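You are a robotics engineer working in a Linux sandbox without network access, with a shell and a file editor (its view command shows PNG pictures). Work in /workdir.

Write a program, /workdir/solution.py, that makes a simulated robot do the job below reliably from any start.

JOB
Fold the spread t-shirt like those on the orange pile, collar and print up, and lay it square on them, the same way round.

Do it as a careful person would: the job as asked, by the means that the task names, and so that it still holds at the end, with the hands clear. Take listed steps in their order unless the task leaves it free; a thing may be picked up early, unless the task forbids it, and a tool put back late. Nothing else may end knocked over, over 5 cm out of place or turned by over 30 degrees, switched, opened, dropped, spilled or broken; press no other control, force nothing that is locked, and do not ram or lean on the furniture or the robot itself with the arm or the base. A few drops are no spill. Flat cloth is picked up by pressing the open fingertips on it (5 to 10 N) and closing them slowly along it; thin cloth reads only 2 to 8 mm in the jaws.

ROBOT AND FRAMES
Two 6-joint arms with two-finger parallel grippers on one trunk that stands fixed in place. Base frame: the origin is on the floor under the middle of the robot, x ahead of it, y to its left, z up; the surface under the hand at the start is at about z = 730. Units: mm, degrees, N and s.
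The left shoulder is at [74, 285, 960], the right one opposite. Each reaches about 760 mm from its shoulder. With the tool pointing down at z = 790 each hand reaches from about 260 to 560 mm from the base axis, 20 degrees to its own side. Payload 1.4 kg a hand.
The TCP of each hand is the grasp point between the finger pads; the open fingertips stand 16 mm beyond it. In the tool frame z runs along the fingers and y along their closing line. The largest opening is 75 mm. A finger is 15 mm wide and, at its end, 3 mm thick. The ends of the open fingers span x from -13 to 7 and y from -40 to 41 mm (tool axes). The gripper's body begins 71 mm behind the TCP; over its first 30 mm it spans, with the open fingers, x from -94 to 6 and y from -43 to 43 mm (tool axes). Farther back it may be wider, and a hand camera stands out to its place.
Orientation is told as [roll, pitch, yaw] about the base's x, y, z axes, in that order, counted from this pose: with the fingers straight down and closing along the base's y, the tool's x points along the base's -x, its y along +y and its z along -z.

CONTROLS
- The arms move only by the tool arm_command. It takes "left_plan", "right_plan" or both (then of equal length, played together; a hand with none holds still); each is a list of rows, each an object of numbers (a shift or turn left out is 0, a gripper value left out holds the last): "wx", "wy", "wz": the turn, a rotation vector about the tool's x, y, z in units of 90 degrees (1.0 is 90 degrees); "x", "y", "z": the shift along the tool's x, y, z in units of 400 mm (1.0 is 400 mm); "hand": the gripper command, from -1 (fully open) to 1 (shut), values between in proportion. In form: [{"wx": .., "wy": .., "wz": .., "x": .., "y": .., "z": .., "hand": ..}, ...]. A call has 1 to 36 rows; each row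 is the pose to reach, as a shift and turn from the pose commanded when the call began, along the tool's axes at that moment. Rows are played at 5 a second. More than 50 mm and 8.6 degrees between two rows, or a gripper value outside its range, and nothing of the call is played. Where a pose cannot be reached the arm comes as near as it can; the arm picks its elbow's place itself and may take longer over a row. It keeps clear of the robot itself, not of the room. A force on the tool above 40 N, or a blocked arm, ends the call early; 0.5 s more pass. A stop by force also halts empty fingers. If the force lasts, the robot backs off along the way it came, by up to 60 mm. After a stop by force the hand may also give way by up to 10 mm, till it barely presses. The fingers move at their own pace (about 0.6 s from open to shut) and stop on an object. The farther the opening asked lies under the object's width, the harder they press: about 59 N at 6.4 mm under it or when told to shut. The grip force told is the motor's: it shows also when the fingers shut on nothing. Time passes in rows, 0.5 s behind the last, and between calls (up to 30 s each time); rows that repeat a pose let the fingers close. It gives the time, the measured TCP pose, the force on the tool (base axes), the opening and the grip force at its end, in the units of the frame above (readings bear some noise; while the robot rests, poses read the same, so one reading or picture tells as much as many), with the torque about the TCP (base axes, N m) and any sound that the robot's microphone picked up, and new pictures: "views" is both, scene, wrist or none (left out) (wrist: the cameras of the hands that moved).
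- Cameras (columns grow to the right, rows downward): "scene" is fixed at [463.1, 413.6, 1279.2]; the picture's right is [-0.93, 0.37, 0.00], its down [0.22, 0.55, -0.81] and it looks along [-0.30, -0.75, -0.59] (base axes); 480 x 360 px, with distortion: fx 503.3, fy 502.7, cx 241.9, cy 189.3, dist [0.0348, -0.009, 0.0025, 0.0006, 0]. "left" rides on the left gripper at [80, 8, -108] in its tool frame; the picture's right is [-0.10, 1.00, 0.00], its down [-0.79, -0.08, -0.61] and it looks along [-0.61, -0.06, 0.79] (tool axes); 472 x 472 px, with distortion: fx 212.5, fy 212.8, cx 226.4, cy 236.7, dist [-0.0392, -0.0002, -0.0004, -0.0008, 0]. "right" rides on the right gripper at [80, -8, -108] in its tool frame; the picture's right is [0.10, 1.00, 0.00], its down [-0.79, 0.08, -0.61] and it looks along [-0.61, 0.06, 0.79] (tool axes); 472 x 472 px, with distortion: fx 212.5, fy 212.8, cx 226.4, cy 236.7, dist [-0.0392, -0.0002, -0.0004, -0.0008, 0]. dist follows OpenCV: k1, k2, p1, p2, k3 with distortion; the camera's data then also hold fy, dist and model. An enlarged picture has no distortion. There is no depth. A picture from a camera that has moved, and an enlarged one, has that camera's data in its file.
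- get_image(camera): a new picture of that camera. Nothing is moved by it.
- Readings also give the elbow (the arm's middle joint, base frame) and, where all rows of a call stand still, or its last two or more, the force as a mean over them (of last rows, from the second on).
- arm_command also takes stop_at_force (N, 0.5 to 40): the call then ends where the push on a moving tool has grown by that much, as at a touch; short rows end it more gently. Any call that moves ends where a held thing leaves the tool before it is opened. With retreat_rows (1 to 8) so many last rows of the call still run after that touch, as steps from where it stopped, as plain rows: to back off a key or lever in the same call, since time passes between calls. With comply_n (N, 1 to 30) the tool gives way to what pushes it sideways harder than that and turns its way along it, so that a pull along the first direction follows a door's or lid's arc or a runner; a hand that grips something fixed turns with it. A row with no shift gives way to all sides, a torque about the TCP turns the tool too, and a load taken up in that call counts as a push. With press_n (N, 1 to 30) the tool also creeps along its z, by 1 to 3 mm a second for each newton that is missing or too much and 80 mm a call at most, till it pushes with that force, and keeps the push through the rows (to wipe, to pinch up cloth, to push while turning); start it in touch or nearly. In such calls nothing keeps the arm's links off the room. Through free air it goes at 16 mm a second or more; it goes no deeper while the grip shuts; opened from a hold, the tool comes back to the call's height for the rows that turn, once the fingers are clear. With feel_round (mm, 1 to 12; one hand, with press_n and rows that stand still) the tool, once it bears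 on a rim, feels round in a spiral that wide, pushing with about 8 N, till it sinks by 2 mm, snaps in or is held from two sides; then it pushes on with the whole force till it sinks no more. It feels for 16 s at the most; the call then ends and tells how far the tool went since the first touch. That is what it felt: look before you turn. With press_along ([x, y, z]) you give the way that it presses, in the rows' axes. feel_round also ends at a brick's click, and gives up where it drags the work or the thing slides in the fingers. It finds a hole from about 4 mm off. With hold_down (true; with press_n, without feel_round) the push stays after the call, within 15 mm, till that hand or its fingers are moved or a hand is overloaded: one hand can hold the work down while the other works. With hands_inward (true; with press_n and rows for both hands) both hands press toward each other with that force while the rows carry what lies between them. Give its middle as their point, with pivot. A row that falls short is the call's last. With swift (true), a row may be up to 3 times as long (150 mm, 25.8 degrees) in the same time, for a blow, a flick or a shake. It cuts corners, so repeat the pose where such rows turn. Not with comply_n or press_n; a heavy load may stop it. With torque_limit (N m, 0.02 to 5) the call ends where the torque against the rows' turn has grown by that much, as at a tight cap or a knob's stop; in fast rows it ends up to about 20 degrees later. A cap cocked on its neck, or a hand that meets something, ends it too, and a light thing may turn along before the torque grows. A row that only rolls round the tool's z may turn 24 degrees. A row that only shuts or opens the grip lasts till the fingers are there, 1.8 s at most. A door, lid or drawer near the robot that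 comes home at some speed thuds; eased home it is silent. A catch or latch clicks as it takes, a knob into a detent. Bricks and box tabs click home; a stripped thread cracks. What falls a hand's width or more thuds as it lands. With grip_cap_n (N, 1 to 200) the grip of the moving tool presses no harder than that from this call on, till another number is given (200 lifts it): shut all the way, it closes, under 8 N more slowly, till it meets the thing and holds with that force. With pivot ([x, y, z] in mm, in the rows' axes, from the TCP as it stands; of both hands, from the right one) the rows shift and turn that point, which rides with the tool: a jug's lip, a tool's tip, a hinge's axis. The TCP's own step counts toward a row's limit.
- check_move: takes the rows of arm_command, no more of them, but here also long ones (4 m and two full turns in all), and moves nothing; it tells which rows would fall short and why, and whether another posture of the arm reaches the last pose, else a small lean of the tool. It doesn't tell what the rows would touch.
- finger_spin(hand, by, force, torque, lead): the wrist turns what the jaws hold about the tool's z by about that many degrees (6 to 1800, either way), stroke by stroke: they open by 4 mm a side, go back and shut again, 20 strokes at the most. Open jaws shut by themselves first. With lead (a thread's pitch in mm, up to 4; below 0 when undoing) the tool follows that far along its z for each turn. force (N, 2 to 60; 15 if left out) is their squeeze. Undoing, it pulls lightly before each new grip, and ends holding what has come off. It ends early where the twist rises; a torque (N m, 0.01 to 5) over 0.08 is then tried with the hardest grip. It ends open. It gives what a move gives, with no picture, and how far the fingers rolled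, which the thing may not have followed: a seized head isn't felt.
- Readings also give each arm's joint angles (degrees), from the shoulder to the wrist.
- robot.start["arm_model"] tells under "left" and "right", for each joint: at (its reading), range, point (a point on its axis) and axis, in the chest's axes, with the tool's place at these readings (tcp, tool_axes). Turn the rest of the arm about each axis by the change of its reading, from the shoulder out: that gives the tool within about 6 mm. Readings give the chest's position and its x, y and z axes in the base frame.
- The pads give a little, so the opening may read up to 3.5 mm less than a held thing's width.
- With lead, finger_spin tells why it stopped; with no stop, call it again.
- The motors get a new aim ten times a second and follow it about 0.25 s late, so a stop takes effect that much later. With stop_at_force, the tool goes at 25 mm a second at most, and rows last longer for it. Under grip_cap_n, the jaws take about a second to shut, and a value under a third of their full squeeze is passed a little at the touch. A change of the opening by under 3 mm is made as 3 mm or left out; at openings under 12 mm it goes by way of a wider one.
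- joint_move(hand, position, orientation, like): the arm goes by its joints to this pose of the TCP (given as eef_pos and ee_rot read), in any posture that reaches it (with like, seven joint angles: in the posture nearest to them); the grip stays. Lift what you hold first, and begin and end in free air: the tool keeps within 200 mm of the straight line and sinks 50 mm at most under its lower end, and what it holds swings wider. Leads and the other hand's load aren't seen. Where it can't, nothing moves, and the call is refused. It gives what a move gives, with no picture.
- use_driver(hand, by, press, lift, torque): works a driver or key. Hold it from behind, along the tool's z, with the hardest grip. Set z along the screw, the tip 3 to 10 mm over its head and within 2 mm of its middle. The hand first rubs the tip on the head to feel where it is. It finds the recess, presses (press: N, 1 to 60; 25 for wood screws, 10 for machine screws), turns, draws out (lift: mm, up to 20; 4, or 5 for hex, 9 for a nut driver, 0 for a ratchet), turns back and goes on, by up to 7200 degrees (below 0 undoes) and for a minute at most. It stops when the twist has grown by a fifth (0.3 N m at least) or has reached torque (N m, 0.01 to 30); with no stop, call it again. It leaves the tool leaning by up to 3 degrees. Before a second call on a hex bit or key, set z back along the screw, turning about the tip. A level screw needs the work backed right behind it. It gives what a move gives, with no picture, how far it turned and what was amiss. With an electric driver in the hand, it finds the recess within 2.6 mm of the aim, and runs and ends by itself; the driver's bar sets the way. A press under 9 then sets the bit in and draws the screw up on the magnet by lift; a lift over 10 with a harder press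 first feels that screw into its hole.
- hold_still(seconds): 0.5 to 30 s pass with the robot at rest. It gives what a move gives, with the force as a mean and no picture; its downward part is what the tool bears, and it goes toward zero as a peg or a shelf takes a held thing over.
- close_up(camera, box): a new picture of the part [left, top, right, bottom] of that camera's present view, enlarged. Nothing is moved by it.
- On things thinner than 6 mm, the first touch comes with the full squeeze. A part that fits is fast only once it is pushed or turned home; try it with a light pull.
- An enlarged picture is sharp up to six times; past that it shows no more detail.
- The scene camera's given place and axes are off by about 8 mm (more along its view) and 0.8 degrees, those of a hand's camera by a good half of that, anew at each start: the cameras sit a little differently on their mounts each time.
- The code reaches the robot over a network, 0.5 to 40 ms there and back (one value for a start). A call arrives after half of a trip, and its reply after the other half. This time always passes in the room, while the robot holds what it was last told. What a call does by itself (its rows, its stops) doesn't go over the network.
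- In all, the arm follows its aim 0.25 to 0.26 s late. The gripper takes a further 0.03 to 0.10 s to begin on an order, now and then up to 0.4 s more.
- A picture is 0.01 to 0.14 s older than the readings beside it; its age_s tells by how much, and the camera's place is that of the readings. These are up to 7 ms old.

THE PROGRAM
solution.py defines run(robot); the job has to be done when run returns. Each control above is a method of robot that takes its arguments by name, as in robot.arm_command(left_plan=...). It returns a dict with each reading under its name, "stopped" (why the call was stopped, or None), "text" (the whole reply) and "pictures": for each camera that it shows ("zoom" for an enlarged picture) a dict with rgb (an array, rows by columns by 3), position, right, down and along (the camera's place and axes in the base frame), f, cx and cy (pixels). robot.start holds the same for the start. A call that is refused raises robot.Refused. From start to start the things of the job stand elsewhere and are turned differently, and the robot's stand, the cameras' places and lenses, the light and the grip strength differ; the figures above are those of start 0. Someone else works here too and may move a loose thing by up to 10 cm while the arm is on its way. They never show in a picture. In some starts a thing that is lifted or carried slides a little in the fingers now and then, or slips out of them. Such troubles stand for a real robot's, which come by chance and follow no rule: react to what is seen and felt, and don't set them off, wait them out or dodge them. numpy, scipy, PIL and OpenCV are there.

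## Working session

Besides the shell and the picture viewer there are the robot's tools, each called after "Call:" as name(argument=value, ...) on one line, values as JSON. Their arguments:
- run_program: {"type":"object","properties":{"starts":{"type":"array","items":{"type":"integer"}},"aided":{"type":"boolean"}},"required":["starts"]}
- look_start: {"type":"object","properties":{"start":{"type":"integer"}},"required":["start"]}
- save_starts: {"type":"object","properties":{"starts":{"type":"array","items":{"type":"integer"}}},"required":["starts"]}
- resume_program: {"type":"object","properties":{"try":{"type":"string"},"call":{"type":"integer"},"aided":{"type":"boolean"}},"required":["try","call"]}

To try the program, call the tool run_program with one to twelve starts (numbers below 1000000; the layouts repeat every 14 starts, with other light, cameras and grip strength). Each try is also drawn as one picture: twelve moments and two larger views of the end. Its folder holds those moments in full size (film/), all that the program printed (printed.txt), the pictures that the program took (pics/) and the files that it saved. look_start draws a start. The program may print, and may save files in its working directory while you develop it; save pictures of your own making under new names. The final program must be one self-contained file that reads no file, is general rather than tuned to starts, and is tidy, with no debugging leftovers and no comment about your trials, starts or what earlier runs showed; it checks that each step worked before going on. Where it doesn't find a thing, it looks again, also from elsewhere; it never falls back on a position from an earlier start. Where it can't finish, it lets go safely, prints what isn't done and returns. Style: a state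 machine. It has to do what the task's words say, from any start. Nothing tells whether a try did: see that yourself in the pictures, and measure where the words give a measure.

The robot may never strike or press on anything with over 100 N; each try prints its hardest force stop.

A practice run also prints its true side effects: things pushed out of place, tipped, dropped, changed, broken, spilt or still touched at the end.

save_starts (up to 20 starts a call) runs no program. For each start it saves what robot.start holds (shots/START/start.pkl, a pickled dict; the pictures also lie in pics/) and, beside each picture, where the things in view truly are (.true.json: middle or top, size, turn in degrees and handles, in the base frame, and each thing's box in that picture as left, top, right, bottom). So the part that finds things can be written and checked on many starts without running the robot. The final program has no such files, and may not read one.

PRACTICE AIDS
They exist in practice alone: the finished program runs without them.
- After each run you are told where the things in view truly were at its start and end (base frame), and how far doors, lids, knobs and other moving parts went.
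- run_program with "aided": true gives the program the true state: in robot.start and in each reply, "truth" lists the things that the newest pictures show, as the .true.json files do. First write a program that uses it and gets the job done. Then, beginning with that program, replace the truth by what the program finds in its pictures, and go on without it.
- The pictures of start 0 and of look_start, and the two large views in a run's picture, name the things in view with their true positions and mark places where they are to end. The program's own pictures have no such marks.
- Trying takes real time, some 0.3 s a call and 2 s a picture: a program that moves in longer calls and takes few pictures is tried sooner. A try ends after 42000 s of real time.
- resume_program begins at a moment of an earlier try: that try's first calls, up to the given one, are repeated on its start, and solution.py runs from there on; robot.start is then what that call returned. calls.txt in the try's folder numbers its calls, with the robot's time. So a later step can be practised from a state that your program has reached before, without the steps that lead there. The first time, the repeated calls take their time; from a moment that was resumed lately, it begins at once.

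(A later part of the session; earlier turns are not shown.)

```bash
cd /workdir; ls; cat build.sh; wc -l p*_*.py solution.py; cat p5_job.py
```

```text
__pycache__
build.sh
cal.py
cal2.py
cal3.py
core.py
dev.py
exp.py
final.py
final_solution.py
kin.py
layvar.py
mock.py
mont.py
off.py
p1_head.py
p2_arm.py
p3_vision.py
p4_motion.py
p5_job.py
per.py
pics
rel.py
res.py
res2.py
runs
shots
show.py
solution.py
stage.py
start0
t1.py
t10.py
t100.py
t101.py
t10f.py
t11.py
t12.py
t13.py
t14.py
t15.py
t16.py
t17.py
t18.py
t19.py
t2.py
t20.py
t21.py
t22.py
t23.py
t24.py
t25.py
t26.py
t27.py
t28.py
t29.py
t3.py
t30.py
t31.py
t32.py
t33.py
t34.py
t35.py
t36.py
t37.py
t38.py
t39.py
t4.py
t40.py
t41.py
t42.py
t43.py
t44.py
t45.py
t46.py
t47.py
t48.py
t49.py
t5.py
t50.py
t51.py
t52.py
t53.py
t54.py
t55.py
t56.py
t57.py
t58.py
t59.py
t6.py
t60.py
t61.py
t62.py
t63.py
t64.py
t65.py
t66.py
t67.py
t68.py
t69.py
t7.py
t70.py
t71.py
t72.py
t73.py
t74.py
t75.py
t76.py
t77.py
t78.py
t79.py
t8.py
t80.py
t81.py
t82.py
t83.py
t84.py
t85.py
t86.py
t87.py
t88.py
t89.py
t9.py
t90.py
t91.py
t92.py
t93.py
t94.py
t95.py
t96.py
t97.py
t98.py
t99.py
tmp
vis.py
wrap.py
cat p1_head.py p2_arm.py p3_vision.py p4_motion.py p5_job.py > core.py
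    91 p1_head.py
   178 p2_arm.py
   272 p3_vision.py
   117 p4_motion.py
   675 p5_job.py
  1302 solution.py
  2635 total

# ---------------------------------------------------------------- the job

PILE_TOP = TABLE + 60
PILE_FORM = [187.0, 166.0, PILE_TOP - 4]
SQUARE = np.array([(-1, -1), (1, -1), (1, 1), (-1, 1)]) * 90.0
WIDTH, DEPTH, THICKNESS = 164.0, 182.0, 30.0  # of the folded shirt
FOLD = WIDTH / 2
TOLERANCE = 25.0
SURVEY_SPOTS = [(440, 30), (490, 110), (400, -50)]
PILE_SPOTS = [(360, -420), (460, -320), (330, -550)]
MOST_DRAGS, MOST_SETBACKS = 8, 5

# Sliding the spread shirt: the middle of its weight, its radius of gyration, and where a fingertip may drag it.
MIDDLE, GYRATION = np.array([185.0, 0.0]), 140.0
DRAG_SPOTS = [(50, 35), (60, 100), (100, 160), (125, 195), (170, 115), (235, 115), (300, 115), (365, 115), (365, 40)]
READY_ANGLE = 42.0

# Turning it over: the grips on the fold line, and the hands' way as (x, z) on either side of y = WORK_Y.
FLIP_GRIPS, FLIP_OPENING = {"left": (368.0, FOLD + 3), "right": (60.0, FOLD + 3)}, 50.0
WORK_Y = 105.0
HANG = (222.0, 1045.0)
LAY = [(245.0, 1022.0), (400.0, 895.0), (510.0, 785.0), (552.0, 748.0)]

# A grip on an edge: its place, the edge's outward direction, the hand's yaw, how far in it bites,
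# the angle by which the outer finger dips below the inner one, and how far friction holds the hand back.
Edge = namedtuple("Edge", "uv outward yaw bite dip lag", defaults=[0.0, 0.0])
# The point of the shirt that a hand holds, and how far off the expected place that hand saw the shirt.
Hold = namedtuple("Hold", "uv offset")
EDGE_OPENING = 48.0
LEAST_BITE = 20.0  # with less cloth than this between them, the fingers slide off the edge
CORRECTIONS = (15.0, 9.0)  # how far they are moved in at most, each time they see less
RETRIES = (7.0, 13.0)  # how much deeper the fingers bite after a miss
SIDE_EDGES = {"left": Edge(np.array([370.0, HALF_BODY]), 90, 0, 27), "right": Edge(np.array([130.0, 221.4]), 58, -32, 30)}
SIDE_LOOP = {"left": 7.0, "right": 15.0}  # cloth taken up by the fold's round
STRIP_WIDTHS = np.array([WIDTH - 6, WIDTH - 1])  # at the shoulders, which widen when they are turned over, and at the hem

# Halving: the grips on the shoulders, with v counted from the side fold.
SHOULDER_EDGES = {"left": Edge(np.array([20.0, -7.0]), 135, -135, 22, 3, 10), "right": Edge(np.array([20.0, 7.0]), 220, -50, 22)}
# Yaw, tilt and roll that keep the hands apart while they hold both shoulders.
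WAITING = (-15, 42, -15)
RISING = {"left": (-25, 33, -10), "right": (30, 14, 22)}
ALOFT = {"left": (5, 15, -33), "right": (18, 24, 30)}
LANDING = {"left": (3, 20, -30), "right": (20, 28, 30)}
# The shoulders' way, as distance from the hem and height: the draw, on to the top of the arc, and down.
DRAW, ARC_UP, ARC_DOWN, LANDED = (292, 110), [(185, 110), (143, 114)], [(102, 120), (66, 90), (42, 52)], (31, 20)
HEM_Y = 100.0  # the hem is drawn this far, into both hands' reach
LEAD = {"left": -5.0, "right": 5.0}  # each hand's pull along the strip in the draw
SPREAD = {"left": 3.0, "right": -18.0}  # each hand's pull across the strip, which keeps it taut
HEM_SWING = 15.0  # a hem found farther than this from its place is looked at again
# The opening, direction and lift with which each hand brushes its shoulder flat.
BRUSH = {"left": (18.0, 30.0, 12.0), "right": (40.0, -15.0, 26.0)}
COLLAR_PASS = [((95, 35), 31), ((-15, 35), 26)]  # a fingertip's way over the folded shirt, as place and height

# Carrying: the bite on the fold, then the way as place, height, twist and roll of the hand.
BITE_ROLL, BITE_SLIDE, BITE_CLEARANCE = 40.0, 32.0, 4.0
# Places count from the pile's collar, heights from the table; the twist is a share of the whole turn.
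CARRYING = [((-105, -160), 35, 0.1, 35), ((-125, -45), 50, 0.55, 18), ((-80, 12), 112, 0.95, -10), ((-20, 12), 140, 1, -15)]
# Places count from the pile's fold, heights from its top; the hand stays high until the shirt's end is over the edge.
LAYING = [((-146, 12), 92, -10), ((-86, 12), 85, 5), ((-53, 12), 55, 22), ((-35, 12), 28, 35), ((-24, 12), 18, 40)]
TRAIL = 3.0  # degrees by which the shirt trails the turning hand
HANGING = np.array([(-170, -110), (10, -110), (10, 110), (-170, 110)], float)  # what the carried shirt hides, from the grip

# Smoothing: the back of the neck, counted from the print, and the openings between which the fingers spread it.
NECK, NECK_OPENINGS = (-104, 4), (24.0, 60.0)
# Where each stroke begins, counted from the fold, and its direction.
STROKES = [((-70, 10), 90), ((-70, -10), -90), ((-78, 55), 170), ((-78, -55), -170), ((-145, 52), 90)]
STROKE_OPENINGS, STROKE_HEIGHT, STROKE_FORCE, STROKE_ROLL, STROKE_LAG = (15.0, OPEN), 6.0, 5.0, 8.0, 4.0

# The form that each state works on, its nominal sizes, and the directions in which it may lie.
FORMS = {"shift": (spread_shape, [], range(-180, 180, 6)),
         "side": (flipped_shape, [FOLD] * 2, range(60, 121, 6)),
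         "halve": (strip_shape, [FOLD] * 4, range(60, 121, 6)),
         "carry": (folded_shape, [DEPTH, WIDTH, CLOTH + 12], range(-180, -89, 6))}
LEFT_TO_DO = {**dict.fromkeys(("survey", "shift", "flip"), "the shirt is not folded"),
              **dict.fromkeys(("side", "halve"), "the shirt is only partly folded"),
              **dict.fromkeys(("carry", "lay"), "the folded shirt is not on the pile"),
              **dict.fromkeys(("smooth", "inspect"), "the shirt does not lie smooth and square on the pile")}


def attitude(yaw, skew, tilt, roll):
    return tool(yaw + skew, 0, roll) @ turn([0, -tilt, 0])


def dragged(pose, spots, moves, steps=8):
    """Middle and direction of the spread shirt after a fingertip has dragged each spot by each move."""
    finger, middle = np.array(spots, float), np.tile(place(pose, MIDDLE), (len(spots), 1))
    angle, step = np.full(len(spots), pose[2]), moves / steps
    for _ in range(steps):
        arm = finger - middle
        spin = (arm[:, 0] * step[:, 1] - arm[:, 1] * step[:, 0]) / (GYRATION ** 2 + (arm ** 2).sum(1))
        c, s = np.cos(spin), np.sin(spin)
        finger = finger + step
        middle = finger - np.c_[c * arm[:, 0] - s * arm[:, 1], s * arm[:, 0] + c * arm[:, 1]]
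        angle = angle + np.degrees(spin)
    return middle, angle


def find_folded(view, form):
    """The folded shirt of about this form that a view shows print up, or None; the print tells which end is which."""
    pose = search([view], *folded_shape(np.r_[0, 0, 0, form]), range(0, 360, 10), 6.0)[0]
    middle = place(pose, (form[0] / 2, 0))
    ink = view.ink(middle, form[2])
    if ink is None:
        return None
    angle = wrap(pose[2] + 90 * np.round(wrap(bearing(ink - middle) - pose[2]) / 90))
    return np.r_[middle - heading(angle) * form[0] / 2, angle, form]


def find_again(shape, guess, spread, views, swing=18):
    """Measure a known thing, searching for it if it is not where it was; also tells how well it matches."""
    if likeness(views, *shape(guess)) < 0.6:
        pose = search(views, *shape(np.r_[0, 0, 0, guess[3:]]), guess[2] + np.arange(-swing, swing + 1, 6))[0]
        guess = np.r_[pose, guess[3:]]
    found = fit(shape, guess, spread, views, rough=20.0)[0]
    return found, likeness(views, *shape(found))


class Job:
    """The state machine: each state is a method that returns the name of the next."""

    def __init__(self, robot):
        self.hands = Hands(robot)
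        self.arms = self.hands.arms
        self.first = self.hands.views(robot.start)
        self.shape, self.shirt = spread_shape, None
        self.pile = None
        self.drags, self.setbacks = 0, []

    def step(self, state):
        """Carry out one state; trouble leads to recover, and too much of it to give_up."""
        try:
            return getattr(self, state)()
        except (Trouble, self.hands.robot.Refused) as trouble:
            print(f"{state}: {trouble}")
            self.note("TROUBLE", trouble)
            self.setbacks.append(state)
            if state == "give_up":
                return None
            return "recover" if len(self.setbacks) < MOST_SETBACKS else "give_up"

    def note(self, *things):
        pass

    def note_look(self, *cameras):
        pass

    # ------------------------------------------------------------ seeing

    def look_at(self, sights):
        """Pictures from each hand's (point, yaw, distance)."""
        poses = {side: self.arms[side].viewing(*sight) for side, sight in sights.items()}
        self.hands.go(poses, dict.fromkeys(poses, OPEN), rest=1)
        return self.hands.look(*poses)

    def overview(self, middle, distance=400.0):
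        x, y = np.clip(middle, (380, -60), (500, 120))
        return self.look_at({"left": (at((x, y + 150), CLOTH), -10, distance),
                             "right": (at((x, y - 150), CLOTH), 10, distance)}) + self.hands.look("scene")

    @property
    def pile_middle(self):
        return place(self.pile, (self.pile[3] / 2, 0))

    def without_pile(self, views):
        for view in views:
            for z in (TABLE, PILE_TOP):
                view.ignore(self.pile_middle + SQUARE, z)
        return views

    def outline(self, shirt=None):
        return self.shape(self.shirt if shirt is None else shirt)

    def middle(self):
        polygon = self.outline()[0]
        return (polygon.min(0) + polygon.max(0)) / 2

    def locate(self, views, spread, swing=18):
        """Find the shirt in the form that it should have by now, and measure that form."""
        shirt, like = find_again(self.shape, self.shirt, spread, views, swing)
        self.note("located", shirt, like, likeness(views, *self.outline()))
        if like < 0.6:
            raise Trouble("the shirt does not look as it should")
        self.shirt = shirt

    def track(self, view):
        """The shirt's pose as one hand's camera sees it from close by, leaving out what the other hand holds up."""
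        form = self.shirt[3:]
        self.without_pile([view])
        holding = [arm for arm in self.arms.values() if arm.holds]
        for arm in holding:
            view.ignore(place(np.r_[arm.tip[:2], self.shirt[2]], SQUARE), CLOTH)
        pose = fit(lambda p: self.shape(np.r_[p, form]), self.shirt[:3], (7, 7, 1.5), [view])[0]
        like = likeness([view], *self.outline(np.r_[pose, form]), reach=280)
        self.note("tracked", view.arm.side, pose - self.shirt[:3], like)
        if like < 0.45 and not holding:
            raise Trouble("the shirt has been moved")
        return np.r_[pose, form]

    def pile_view(self, middle, second=False):
        return self.look_at({"right": (at(middle, PILE_TOP), *((-50, 270) if second else (0, 340)))})[0]

    def find_pile(self):
        """Measure the pile's top shirt, looking first where the pile was last seen."""
        for spot in ([] if self.pile is None else [self.pile_middle]) + PILE_SPOTS:
            views = [self.pile_view(spot)]
            views[0].ignore(*self.outline())
            guess = find_folded(views[0], PILE_FORM)
            if guess is None:
                continue
            views.append(self.pile_view(place(guess, (guess[3] / 2, 0)), second=True))
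            views[1].ignore(*self.outline())
            pile = fit(folded_shape, guess, [20, 20, 10, 10, 10, 2], views)[0]
            self.note("pile", pile, likeness(views, *folded_shape(pile)))
            if likeness(views, *folded_shape(pile)) > 0.75:
                self.pile = pile
                return
        raise Trouble("the pile is not to be seen")

    def follow_pile(self):
        """Look past the hanging shirt, and measure the pile anew if it has been moved meanwhile."""
        view = self.hands.look("right")[0]
        for z in (CLOTH, PILE_TOP):
            view.ignore(place(np.r_[self.arms["right"].tip[:2], self.pile[2]], HANGING), z)
        self.note("pile in place", likeness([view], *folded_shape(self.pile)))
        if likeness([view], *folded_shape(self.pile)) < 0.8:
            pile, like = find_again(folded_shape, self.pile, [40, 40, 10, 1, 1, 1], [view])
            if like > 0.9:
                self.pile = pile

    def find_laid(self):
        """The shirt that has been laid on the pile, and its print; it lies higher than those below, and so looks larger."""
        views = [self.pile_view(self.pile_middle), self.pile_view(self.pile_middle, second=True)]
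        guess = find_folded(views[0], self.pile[3:] + (0, 0, THICKNESS))
        if guess is None:
            raise Trouble("no print shows on top of the pile")
        rise = fit(folded_shape, guess, [20, 20, 8, 1, 1, 40], views, rough=20.0)[0][5] - self.pile[5]
        laid = fit(folded_shape, guess, [20, 20, 8, 15, 15, 1], views, rough=20.0)[0]
        self.note("laid", laid - self.pile, rise, likeness(views, *folded_shape(laid)))
        ink = views[0].ink(place(laid, (laid[3] / 2, 0)), laid[5])
        if ink is None or rise < THICKNESS / 2 or likeness(views, *folded_shape(laid)) < 0.7:
            raise Trouble("no folded shirt has come to lie on the pile")
        return laid, ink

    def find_hem(self, hem):
        """The frame at the middle of the hem, as the left hand sees it while the shoulders hang over it."""
        def end(p):
            return place(p, [(-300, -p[3]), (0, -p[3]), (0, p[3]), (-300, p[3])]), CLOTH + 6

        view, half = self.hands.look("left")[0], self.shirt[[4, 6]].mean()
        view.keep_edges(place(hem, [(-120, -half - 45), (50, -half - 45), (50, half + 45), (-120, half + 45)]), CLOTH)
        found, _, agree = fit(end, np.r_[hem, half], [15, 18, 4, 3], [view], rough=20.0)
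        self.note("hem", found[:3], found[:3] - hem, agree, len(view.edge))
        return found[:3] if agree[0] > 0.7 else hem

    # ------------------------------------------------------------ handling

    def approach(self, side, pose):
        p, R = pose
        return [self.arms[side].holding(p + R @ FINGERTIP + UP * lift, R) for lift in (HOVER + 40, HOVER)]
< truncated lines 407-557 >
...ares)})
        self.hands.grip({"right": SHUT})
        self.note_look("right")
        arm.goal = arm.pose
        self.check_hold(["right"], "the fingers did not catch the fold")

    def stroke(self, start, direction, openings, anchored):
        """Open the fingers on the laid shirt; if anchored, one holds it down while the other, a little higher, brushes outward."""
        arm, sign = self.arms["right"], anchored * (1 if direction % 360 < 180 else -1)
        pose = arm.touching(at(start, PILE_TOP + STROKE_HEIGHT), direction % 180 - 90, roll=sign * STROKE_ROLL)
        if pose is None:
            return
        first, *widths = np.linspace(*openings, 7)
        self.hands.go({"right": raised(pose, 55)}, {"right": first})
        self.hands.press({"right": pose}, STROKE_FORCE)
        self.hands.slide({"right": [sign * pose[1][:, 1] * (STROKE_LAG + (width - first) / 2) for width in widths]}, {"right": widths})
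        self.hands.go({"right": raised(arm.goal, 55)}, step=28.0)

    def let_go(self):
        """Set down what is held, open the hands and take them up and apart."""
        def move_tips(shifts):
            self.hands.go({side: self.arms[side].holding(self.arms[side].tip + shift, self.arms[side].goal[1])
                           for side, shift in shifts.items()}, step=25.0)

        def drop(tip):
            over_pile = self.pile is not None and np.linalg.norm(tip[:2] - self.pile_middle) < 190
            return UP * min((PILE_TOP if over_pile else TABLE) + 30 - tip[2], 3)

        holding = {side: drop(arm.tip) for side, arm in self.arms.items() if arm.opening < 10}
        if holding:
            move_tips(holding)
            self.hands.grip(dict.fromkeys(holding, 40.0))
        for level, apart in ((TABLE + 70, 0), (PILE_TOP + 110, 50)):
            move_tips({side: (0, sign * apart, max(level - self.arms[side].tip[2], 0)) for side, sign in zip(SIDES, (1, -1))})
        self.hands.reset()
        self.hands.go(PARK, dict.fromkeys(SIDES, OPEN))

    # ------------------------------------------------------------ states

    def survey(self):
        first, self.first = self.first, []
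        for spot in SURVEY_SPOTS:
            views = self.overview(spot)
            pose = search(views, mirrored(PATTERN), CLOTH, range(-180, 180, 6))[0]
            self.shirt = fit(spread_shape, pose, [40, 40, 10], views, rough=20.0)[0]
            self.note("spread", self.shirt, likeness(views, *self.outline()))
            if likeness(views, *self.outline()) > 0.5:
                break
        else:
            raise Trouble("no spread shirt is to be seen")
        x, y = np.clip(place(self.shirt, MIDDLE), (380, -60), (480, 120))
        views += self.look_at({"left": (at((x, y + 130), CLOTH), -70, 340), "right": (at((x, y - 130), CLOTH), 70, 340)})
        views += self.look_at({"left": (at((x + 60, y + 150), CLOTH), 35, 280),
                               "right": (at((x - 40, y - 150), CLOTH), -30, 280)})
        self.shirt, errors, agree = fit(spread_shape, self.shirt, [40, 40, 10], first + views, learn=True)
        self.note("calibrated", self.shirt, agree, *[e for e, _ in errors.values()])
        if any(share < 0.6 for share, view in zip(agree, first + views) if view.arm and len(view.edge) > 60):
            raise Trouble("the pictures of the shirt do not agree")
        for arm, calibration in errors.items():
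            arm.error, arm.doubt = calibration
            arm.goal = arm.pose
        self.find_pile()
        return "shift"

    def shift(self):
        self.locate(self.without_pile(self.overview(self.middle())), [40, 40, 10], swing=60)
        if self.ready_to_flip():
            return "flip"
        middle = place(self.shirt, MIDDLE)
        goal = np.array([np.clip(middle[0], 445, 470), max(np.clip(middle[1], 0, 100), self.pile_middle[1] + 360)])
        spots = np.array([(u, v * sign) for u, v in DRAG_SPOTS for sign in (1, -1)], float)
        moves = np.array([heading(a) * d for a in range(0, 360, 10) for d in range(40, 281, 20)])
        uv, move = np.repeat(spots, len(moves), 0), np.tile(moves, (len(spots), 1))
        xy = place(self.shirt, uv)
        ends, angles = dragged(self.shirt, xy, move)
        length = np.linalg.norm(move, axis=1)
        pushing = ((mirrored(PATTERN)[:, None] - uv) * local(np.r_[0, 0, self.shirt[2]], move)).sum(2).max(0) / length
        cost = ((((ends - goal) / [18, 45]) ** 2).sum(1) + (wrap(angles - READY_ANGLE) / 7) ** 2
                + (length / 120) ** 2 + (pushing / 90) ** 2)
        self.drags += 1
        for k in np.argsort(cost)[:400 if self.drags <= MOST_DRAGS else 0]:
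            for side, arm in self.arms.items():
                yaw = bearing(xy[k] + move[k] / 2 - arm.base[:2])
                route = [arm.touching(at(xy[k] + move[k] * share, CLOTH), yaw, 34) for share in (0, 0.5, 1)]
                if all(route) and min(p[0] for p, _ in route) > 265:
                    self.note("drag", side, uv[k], move[k], ends[k], angles[k], cost[k])
                    self.drag(side, route)
                    self.shirt = np.r_[place(np.r_[ends[k], angles[k]], -MIDDLE), angles[k]]
                    return "shift"
        raise Trouble("the shirt cannot be slid within reach")

    def flip(self):
        poses = self.flip_poses(dict.fromkeys(SIDES, self.shirt))
        closer = self.flip_poses({side: self.track(view) for side, view in self.hover(poses).items()})
        self.press_on({side: closer[side] or poses[side] for side in SIDES}, FLIP_OPENING)
        for arm in self.arms.values():
            self.note("touch", arm.side, arm.tip[2])
            arm.touches(CLOTH)
        self.pinch(dict.fromkeys(SIDES, (0, 0)), FLIP_OPENING)
        self.check_hold(SIDES, "the fingers did not catch the cloth")
        left, right = (self.arms[side].tip[:2] for side in SIDES)
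        middle, angle, half = (left + right) / 2, bearing(left - right), np.linalg.norm(left - right) / 2 + 1.5

        def follow(stations, **pace):
            self.hands.move({side: [self.arms[side].holding(at(xy + sign * half * heading(yaw), z), tool(yaw))
                                    for xy, z, yaw in stations] for side, sign in zip(SIDES, (1, -1))}, **pace)
            self.check_hold(SIDES)

        hang = np.array([HANG[0], WORK_Y])
        follow([(middle, 790, angle)], step=25.0)
        follow([(middle + (hang - middle) * share, z, angle + (90 - angle) * spun)
                for share, z, spun in ((0, 900, 0.2), (0.2, 1000, 0.6), (0.5, HANG[1], 0.9), (1, HANG[1], 1))], step=32.0, rest=2)
        self.note_look("scene")
        follow([(np.array([x, WORK_Y]), z, 90) for x, z in LAY], step=27.0)
        self.release(dict.fromkeys(SIDES, 45.0), dict.fromkeys(SIDES, UP * 10))
        self.shape = flipped_shape
        self.shirt = np.array([LAY[-1][0] + 27 - FOLD, WORK_Y - 215, 90, FOLD, FOLD])
        return "side"

    def side(self):
        self.locate(self.without_pile(self.overview((400, self.middle()[1]))), [30, 30, 8, 15, 15])
        top, bottom = np.clip(STRIP_WIDTHS - self.shirt[3:5], FOLD - 10, FOLD + 4)
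        holds = self.take_edges(SIDE_EDGES, 1.0)
        self.shirt[:2] += np.mean([self.arms[side].tip[:2] - place(self.shirt, uv) - offset
                                   for side, (uv, offset) in holds.items()], axis=0)
        routes = {}
        for side, edge in SIDE_EDGES.items():
            u, v = edge.uv - heading(edge.outward) * edge.bite
            fold = top + (bottom - top) * u / LENGTH + SIDE_LOOP[side]
            routes[side] = [self.arms[side].holding(
                at(place(self.shirt, (u, fold + (v - fold) * np.cos(a))), CLOTH + 14 * a / np.pi + max(v - fold, 35) * 0.75 * np.sin(a)),
                tool(self.shirt[2] + edge.yaw * np.cos(a))) for a in np.radians([40, 65, 90, 115, 140, 160, 180])]
        self.hands.move(routes, step=25.0)
        self.release(dict.fromkeys(SIDES, 36.0),
                     {side: at(heading(self.shirt[2] - 90) * 40, lift) for side, lift in zip(SIDES, (0, 9))})
        self.shape, self.shirt = strip_shape, np.r_[self.shirt, top, bottom]
        return "halve"

    def halve(self):
        self.locate(self.without_pile(self.overview(self.middle())), [20, 20, 5, 8, 8, 20, 20])
        top, bottom = (self.shirt[5:7] - self.shirt[3:5]) / 2
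        width = self.shirt[3:7].sum() / 2
        holds = self.take_shoulders()
        self.note("grips", *[x for hold in holds.values() for x in hold])
        shoulders = np.mean([hold.uv[0] for hold in holds.values()])
        line = np.r_[place(self.shirt, (0, top)), self.shirt[2] + np.degrees((bottom - top) / LENGTH)]
        draw = LENGTH - (HEM_Y - line[1]) / heading(line[2])[1]
        hem = np.r_[place(line, (LENGTH - draw, 0)), line[2]]

        def station(side, back, height, attitudes, lead=0):
            """A hand that holds the cloth nearer to the collar keeps farther from the fold, so that both sides are taut."""
            u, v = holds[side].uv
            back, height = (back, height) + unit(np.array([back - DEPTH, height])) * (shoulders - u + lead * LEAD[side])
            return self.arms[side].holding(at(place(hem, (-back, v - top + SPREAD[side])), CLOTH + height),
                                           attitude(hem[2] - 90, *attitudes[side]))

        def follow(stations, **pace):
            self.hands.move({side: [station(side, *point) for point in stations] for side in SIDES}, step=25.0, **pace)
            self.check_hold(SIDES)

        lifted = LENGTH - draw - shoulders + 15
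        follow([(lifted, 35, RISING, 1), ((lifted + DRAW[0]) / 2, DRAW[1] * 0.7, ALOFT, 1), (*DRAW, ALOFT, 1), (*DRAW, ALOFT, 1)]
               + [(*point, ALOFT) for point in ARC_UP], rest=1)
        for _ in range(3):
            expected, hem = hem, self.find_hem(hem)
            if np.linalg.norm(hem[:2] - expected[:2]) < HEM_SWING:
                break
            follow([(*ARC_UP[-1], ALOFT)], rest=1)
        follow([(*point, ALOFT, -1.5) for point in ARC_DOWN] + [(*LANDED, LANDING, -1.5)])
        self.release({side: opening for side, (opening, _, _) in BRUSH.items()},
                     {side: at(heading(hem[2] + outward) * 45, lift) for side, (_, outward, lift) in BRUSH.items()})
        self.shape = folded_shape
        self.shirt = np.r_[place(hem, (10, 0)), hem[2] - 180, DEPTH, width + 4, CLOTH + 12]
        self.hands.go({"left": self.arms["left"].holding(self.arms["left"].tip + (0, 150, 60), tool(-10))})
        self.hands.go({"left": PARK["left"]})
        self.brush_collar()
        return "carry"

    def carry(self):
        self.find_pile()
        views = [view for yaw, ahead in ((0, 0), (45, 40))
                 for view in self.look_at({"right": (at(place(self.shirt, (DEPTH / 2 + ahead, 0)), CLOTH), yaw, 290)})]
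        self.locate(self.without_pile(views), [20, 20, 5, 12, 8, 1])
        self.bite()
        arm = self.arms["right"]
        yaw, spin = self.shirt[2] + 90, wrap(self.pile[2] - self.shirt[2]) - TRAIL
        self.note("bite", *((self.shirt[3], 0) + local(self.shirt, arm.tip[:2]) * (-1, 1)))
        route = ([(arm.tip[:2] + heading(self.shirt[2]) * 25, 25, 0, BITE_ROLL)]
                 + [(place(self.pile, uv), *rest) for uv, *rest in CARRYING])
        self.hands.move({"right": [arm.holding(at(xy, TABLE + z), tool(yaw + spin * share, 0, roll)) for xy, z, share, roll in route]},
                        step=28.0, rest=1)
        self.check_hold(["right"])
        return "lay"

    def lay(self):
        arm = self.arms["right"]
        self.follow_pile()

        def laying(uv, z, most):
            """The hand rolls toward the robot no farther than the robot's stand allows."""
            tip = at(place(self.pile, np.add(uv, (self.pile[3], 0))), PILE_TOP + z)
            for roll in np.arange(most, -36, -5):
                R = tool(self.pile[2] + 90 - TRAIL, 0, roll)
                if arm.clears(tip - R @ FINGERTIP, R):
                    break
            return arm.holding(tip, R)

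        self.hands.move({"right": [laying(*point) for point in LAYING]}, step=20.0)
        self.check_hold(["right"])
        self.note_look("right", "scene")
        self.hands.grip({"right": 40.0})
        p, R = arm.goal
        back = p + R @ FINGERTIP - R[:, 2] * 40 + at(heading(self.pile[2]), 0) * 8
        self.hands.move({"right": [arm.holding(back, R), arm.holding(back + UP * 90, R)]}, step=20.0)
        return "smooth"

    def smooth(self):
        laid, ink = self.find_laid()
        self.stroke(place(np.r_[ink, laid[2]], NECK), laid[2] + 90, NECK_OPENINGS, anchored=False)
        for uv, direction in STROKES:
            self.stroke(place(laid, np.add(uv, (laid[3], 0))), laid[2] + direction, STROKE_OPENINGS, anchored=True)
        return "inspect"

    def inspect(self):
        laid = self.find_laid()[0]
        self.hands.go(PARK)
        self.note_look("scene")
        top, below = (local(self.pile, folded_shape(shirt)[0]) for shirt in (laid, self.pile))
        edges = np.abs(np.r_[top.min(0) - below.min(0), top.max(0) - below.max(0)]).max()
        size = np.abs(laid[3:5] - self.pile[3:5]).max()
        verdict = "Done" if max(edges, size) <= TOLERANCE else "Not done neatly"
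        print(f"{verdict}: the shirt lies on the pile, its size off by {size:.0f} mm and its edges by up to {edges:.0f} mm")
        return None

    def recover(self):
        """Let go, see what form the shirt is in, and go on from there."""
        self.let_go()
        if self.pile is None:
            return "survey"
        for spot in SURVEY_SPOTS:
            views, found = self.without_pile(self.overview(spot)), []
            for state, (shape, sizes, angles) in FORMS.items():
                shirt = np.r_[search(views, *shape(np.r_[0, 0, 0, sizes]), angles)[0], sizes]
                shirt = fit(shape, shirt, [20, 20, 6] + [8] * len(sizes), views, rough=20.0)[0]
                found.append((likeness(views, *shape(shirt)), state, shape, shirt))
            self.note("forms", *[(state, round(like, 2)) for like, state, _, _ in found])
            like, state, shape, shirt = max(found, key=lambda entry: entry[0])
            if like > 0.75 and shape is folded_shape:
                views = self.look_at({"right": (at(place(shirt, (DEPTH / 2, 0)), CLOTH), 0, 290)})
                shirt = find_folded(self.without_pile(views)[0], FORMS[state][1])
            if like > 0.75 and shirt is not None:
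                self.shape, self.shirt = shape, shirt
                return state
        return "inspect" if {"carry", "lay", "smooth", "inspect"} & set(self.setbacks) else "give_up"

    def give_up(self):
        print("Not done:", next(LEFT_TO_DO[state] for state in reversed(self.setbacks) if state in LEFT_TO_DO))
        self.let_go()
        return None


def run(robot):
    job, state = Job(robot), "survey"
    while state:
        state = job.step(state)
```

```bash
cd /workdir; sed -n 238,400p p5_job.py
```

```text
        laid = fit(folded_shape, guess, [20, 20, 8, 15, 15, 1], views, rough=20.0)[0]
        self.note("laid", laid - self.pile, rise, likeness(views, *folded_shape(laid)))
        ink = views[0].ink(place(laid, (laid[3] / 2, 0)), laid[5])
        if ink is None or rise < THICKNESS / 2 or likeness(views, *folded_shape(laid)) < 0.7:
            raise Trouble("no folded shirt has come to lie on the pile")
        return laid, ink

    def find_hem(self, hem):
        """The frame at the middle of the hem, as the left hand sees it while the shoulders hang over it."""
        def end(p):
            return place(p, [(-300, -p[3]), (0, -p[3]), (0, p[3]), (-300, p[3])]), CLOTH + 6

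        view, half = self.hands.look("left")[0], self.shirt[[4, 6]].mean()
        view.keep_edges(place(hem, [(-120, -half - 45), (50, -half - 45), (50, half + 45), (-120, half + 45)]), CLOTH)
        found, _, agree = fit(end, np.r_[hem, half], [15, 18, 4, 3], [view], rough=20.0)
        self.note("hem", found[:3], found[:3] - hem, agree, len(view.edge))
        return found[:3] if agree[0] > 0.7 else hem

    # ------------------------------------------------------------ handling

    def approach(self, side, pose):
        p, R = pose
        return [self.arms[side].holding(p + R @ FINGERTIP + UP * lift, R) for lift in (HOVER + 40, HOVER)]

    def hover(self, poses):
        """Bring the open hands over these poses; returns each one's picture."""
        if not all(poses.values()):
            raise Trouble("the shirt lies out of reach")
        self.hands.move({side: self.approach(side, pose) for side, pose in poses.items()}, dict.fromkeys(poses, OPEN), rest=1)
        return dict(zip(poses, self.hands.look(*poses)))

    def press_on(self, poses, opening):
        """Press the open fingertips on the cloth; returns each hand's picture."""
        self.hands.go({side: raised(pose, 48) for side, pose in poses.items()}, dict.fromkeys(poses, opening))
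        self.hands.press(poses, PINCH_FORCE)
        views = self.without_pile(self.hands.look(*poses))
        like = max(likeness([view], *self.outline(), reach=280) for view in views)
        self.note("pressed", like)
        if like < 0.4 and not any(arm.holds for arm in self.arms.values()):
            raise Trouble("the shirt has been moved")
        return dict(zip(poses, views))

    def pinch(self, slides, opening):
        """Close the fingertips slowly along the cloth, each hand sliding as told meanwhile."""
        shares = np.linspace(0, 1, 9)[1:]
        self.hands.slide({side: np.outer(shares, at(slide, 0)) for side, slide in slides.items()},
                         dict.fromkeys(slides, opening * (1 - shares)))
        self.hands.grip(dict.fromkeys(slides, SHUT))
        self.note_look(*slides)

    def check_hold(self, sides, complaint="the cloth slipped from the fingers"):
        if not all(self.arms[side].holds for side in sides):
            raise Trouble(complaint)

    def sweep_in(self, edges):
        """Pinch the cloth at its edge: one finger bears on it, the other sweeps the edge in from the table."""
        def pose_at(side):
            edge = edges[side]
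            return self.arms[side].touching(at(points[side] + outward[side] * (EDGE_OPENING / 2 - edge.bite), CLOTH),
                                            wrap(self.shirt[2] + edge.yaw), roll=edge.dip * np.sign(wrap(edge.yaw - edge.outward)))

        def inner_finger(side):
            return self.arms[side].tip - at(outward[side], 0) * EDGE_OPENING / 2

        outward = {side: heading(self.shirt[2] + edge.outward) for side, edge in edges.items()}
        points = {side: place(self.shirt, edge.uv) for side, edge in edges.items()}
        poses, offsets = {side: pose_at(side) for side in edges}, {}
        for side, view in self.hover(poses).items():
            point = place(self.track(view), edges[side].uv)
            offsets[side] = point - points[side]
            points[side] = point + outward[side] * (view.border(point, outward[side], CLOTH) or 0)
            poses[side] = pose_at(side) or poses[side]
        for side, view in self.press_on(poses, EDGE_OPENING).items():
            for most in CORRECTIONS:
                bite = view.overhang(inner_finger(side), outward[side])
                self.note("overhang", side, bite)
                if bite >= LEAST_BITE:
                    break
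                points[side] = points[side] - outward[side] * min(edges[side].bite + 2 - bite, most)
                self.hands.go({side: raised(self.arms[side].goal, 25)}, step=25.0)
                view = self.press_on({side: pose_at(side) or poses[side]}, EDGE_OPENING)[side]
        holds = {side: Hold(local(self.shirt, inner_finger(side)[:2] - offsets[side]), offsets[side]) for side in edges}
        self.pinch({side: -outward[side] * (EDGE_OPENING / 2 + edge.lag) for side, edge in edges.items()}, EDGE_OPENING)
        return holds

    def take_edges(self, edges, thickness):
        """Take these edges; a hand that has caught less than this thickness of cloth tries again, farther in."""
        holds = self.sweep_in(edges)
        for more in RETRIES:
            again = {side: edge._replace(bite=edge.bite + more, lag=edge.lag + more) for side, edge in edges.items()
                     if self.arms[side].opening < thickness}
            if again:
                self.note("again", *again)
                self.hands.go({side: self.arms[side].pose for side in again}, dict.fromkeys(again, EDGE_OPENING), rest=2)
                self.hands.go({side: raised(self.arms[side].goal, 40) for side in again}, step=25.0)
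                holds.update(self.sweep_in(again))
        self.check_hold(edges, "the fingers did not catch the cloth")
        return holds

    def take_shoulders(self):
        """Take the strip by both shoulders: the left hand first, which then leans back to make room for the right."""
        def take(side, fold):
            edge = SHOULDER_EDGES[side]
            return self.take_edges({side: edge._replace(uv=edge.uv + (0, fold))}, 2.0)

        left = self.arms["left"]
        self.hands.go({"right": PARK["right"]})
        holds = take("left", self.shirt[5])
        self.hands.go({"left": left.holding(left.tip + UP * 14, attitude(self.shirt[2] - 90, *WAITING))})
        return {**holds, **take("right", -self.shirt[3])}

    def release(self, openings, sweeps):
        """Let go with both hands, brush over what was pinched so that it falls flat, and rise."""
        self.check_hold(SIDES)
        self.note_look(*SIDES, "scene")
        self.hands.grip(openings)
        routes = {}
        for side, sweep in sweeps.items():
            p, R = self.arms[side].goal
            routes[side] = [self.arms[side].holding(p + R @ FINGERTIP + at(sweep * share, z), R)
                            for share, z in ((0.5, sweep[2]), (1, sweep[2]), (1.1, max(sweep[2] + 16, 35)), (0.5, 110))]
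        self.hands.move(routes, step=28.0)

    def brush_collar(self):
        """Pass a fingertip just over the far shoulder, to turn it forward if it has stayed folded back."""
        arm = self.arms["right"]
        start, end = (arm.holding(at(place(self.shirt, uv), TABLE + z), tool(self.shirt[2] + 90)) for uv, z in COLLAR_PASS)
        self.hands.move({"right": [raised(start, 70), raised(start, 25)]}, {"right": SHUT})
        sag = arm.goal[0][2] - arm.pose[0][2]
        self.note("sag", sag)
        self.hands.move({"right": [raised(start, sag), raised(end, sag), raised(end, 60)]}, step=22.0)

    def drag(self, side, route):
        other = SIDES[side == "left"]
        self.hands.go({side: raised(route[0], HOVER), other: PARK[other]}, {side: SHUT})
        self.hands.press({side: route[0]}, 4.0)
        arm = self.arms[side]
        depth = arm.told[0][2] - arm.as_read(*route[0])[0][2]
        told = [arm.as_read(*raised(pose, depth)) for pose in route[1:]]
        self.hands.send(subdivide({side: arm.told}, {side: told}, 22.0, 7.5))
        arm.goal = route[-1]
        self.hands.go({side: raised(route[-1], HOVER)}, step=35.0)

    def flip_poses(self, shirts):
        return {side: self.arms[side].touching(at(place(shirt, FLIP_GRIPS[side]), CLOTH), wrap(shirt[2]))
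                for side, shirt in shirts.items()}

    def ready_to_flip(self):
        poses = self.flip_poses(dict.fromkeys(SIDES, self.shirt))
        if not all(poses.values()) or gap(self.arms, poses) < 45 or any(R[2, 2] > -0.92 for _, R in poses.values()):
            return False
        closer = {side: shifted(poses[side], (0, inward, 0)) for side, inward in zip(SIDES, (-10, 10))}
        return self.hands.possible({side: [self.arms[side].as_read(*step) for step in self.approach(side, pose) + [pose]]
                                    for side, pose in closer.items()})

    def bite(self):
        """Slide one finger under the fold of the halved shirt and close the other on it from above."""
        arm, yaw, out = self.arms["right"], self.shirt[2] + 90, heading(self.shirt[2])
        across, spot = tool(yaw, 0, BITE_ROLL)[:, 1] * OPEN / 2, place(self.shirt, (self.shirt[3] + 15, 0))
        if depth_in(folded_shape(self.pile)[0], [spot])[0] > -35:
            raise Trouble("the fold lies too close to the pile")
        pose = arm.touching(at(spot, TABLE + 1) + across, yaw, roll=BITE_ROLL)
        self.track(self.hover({"right": pose})["right"])
```

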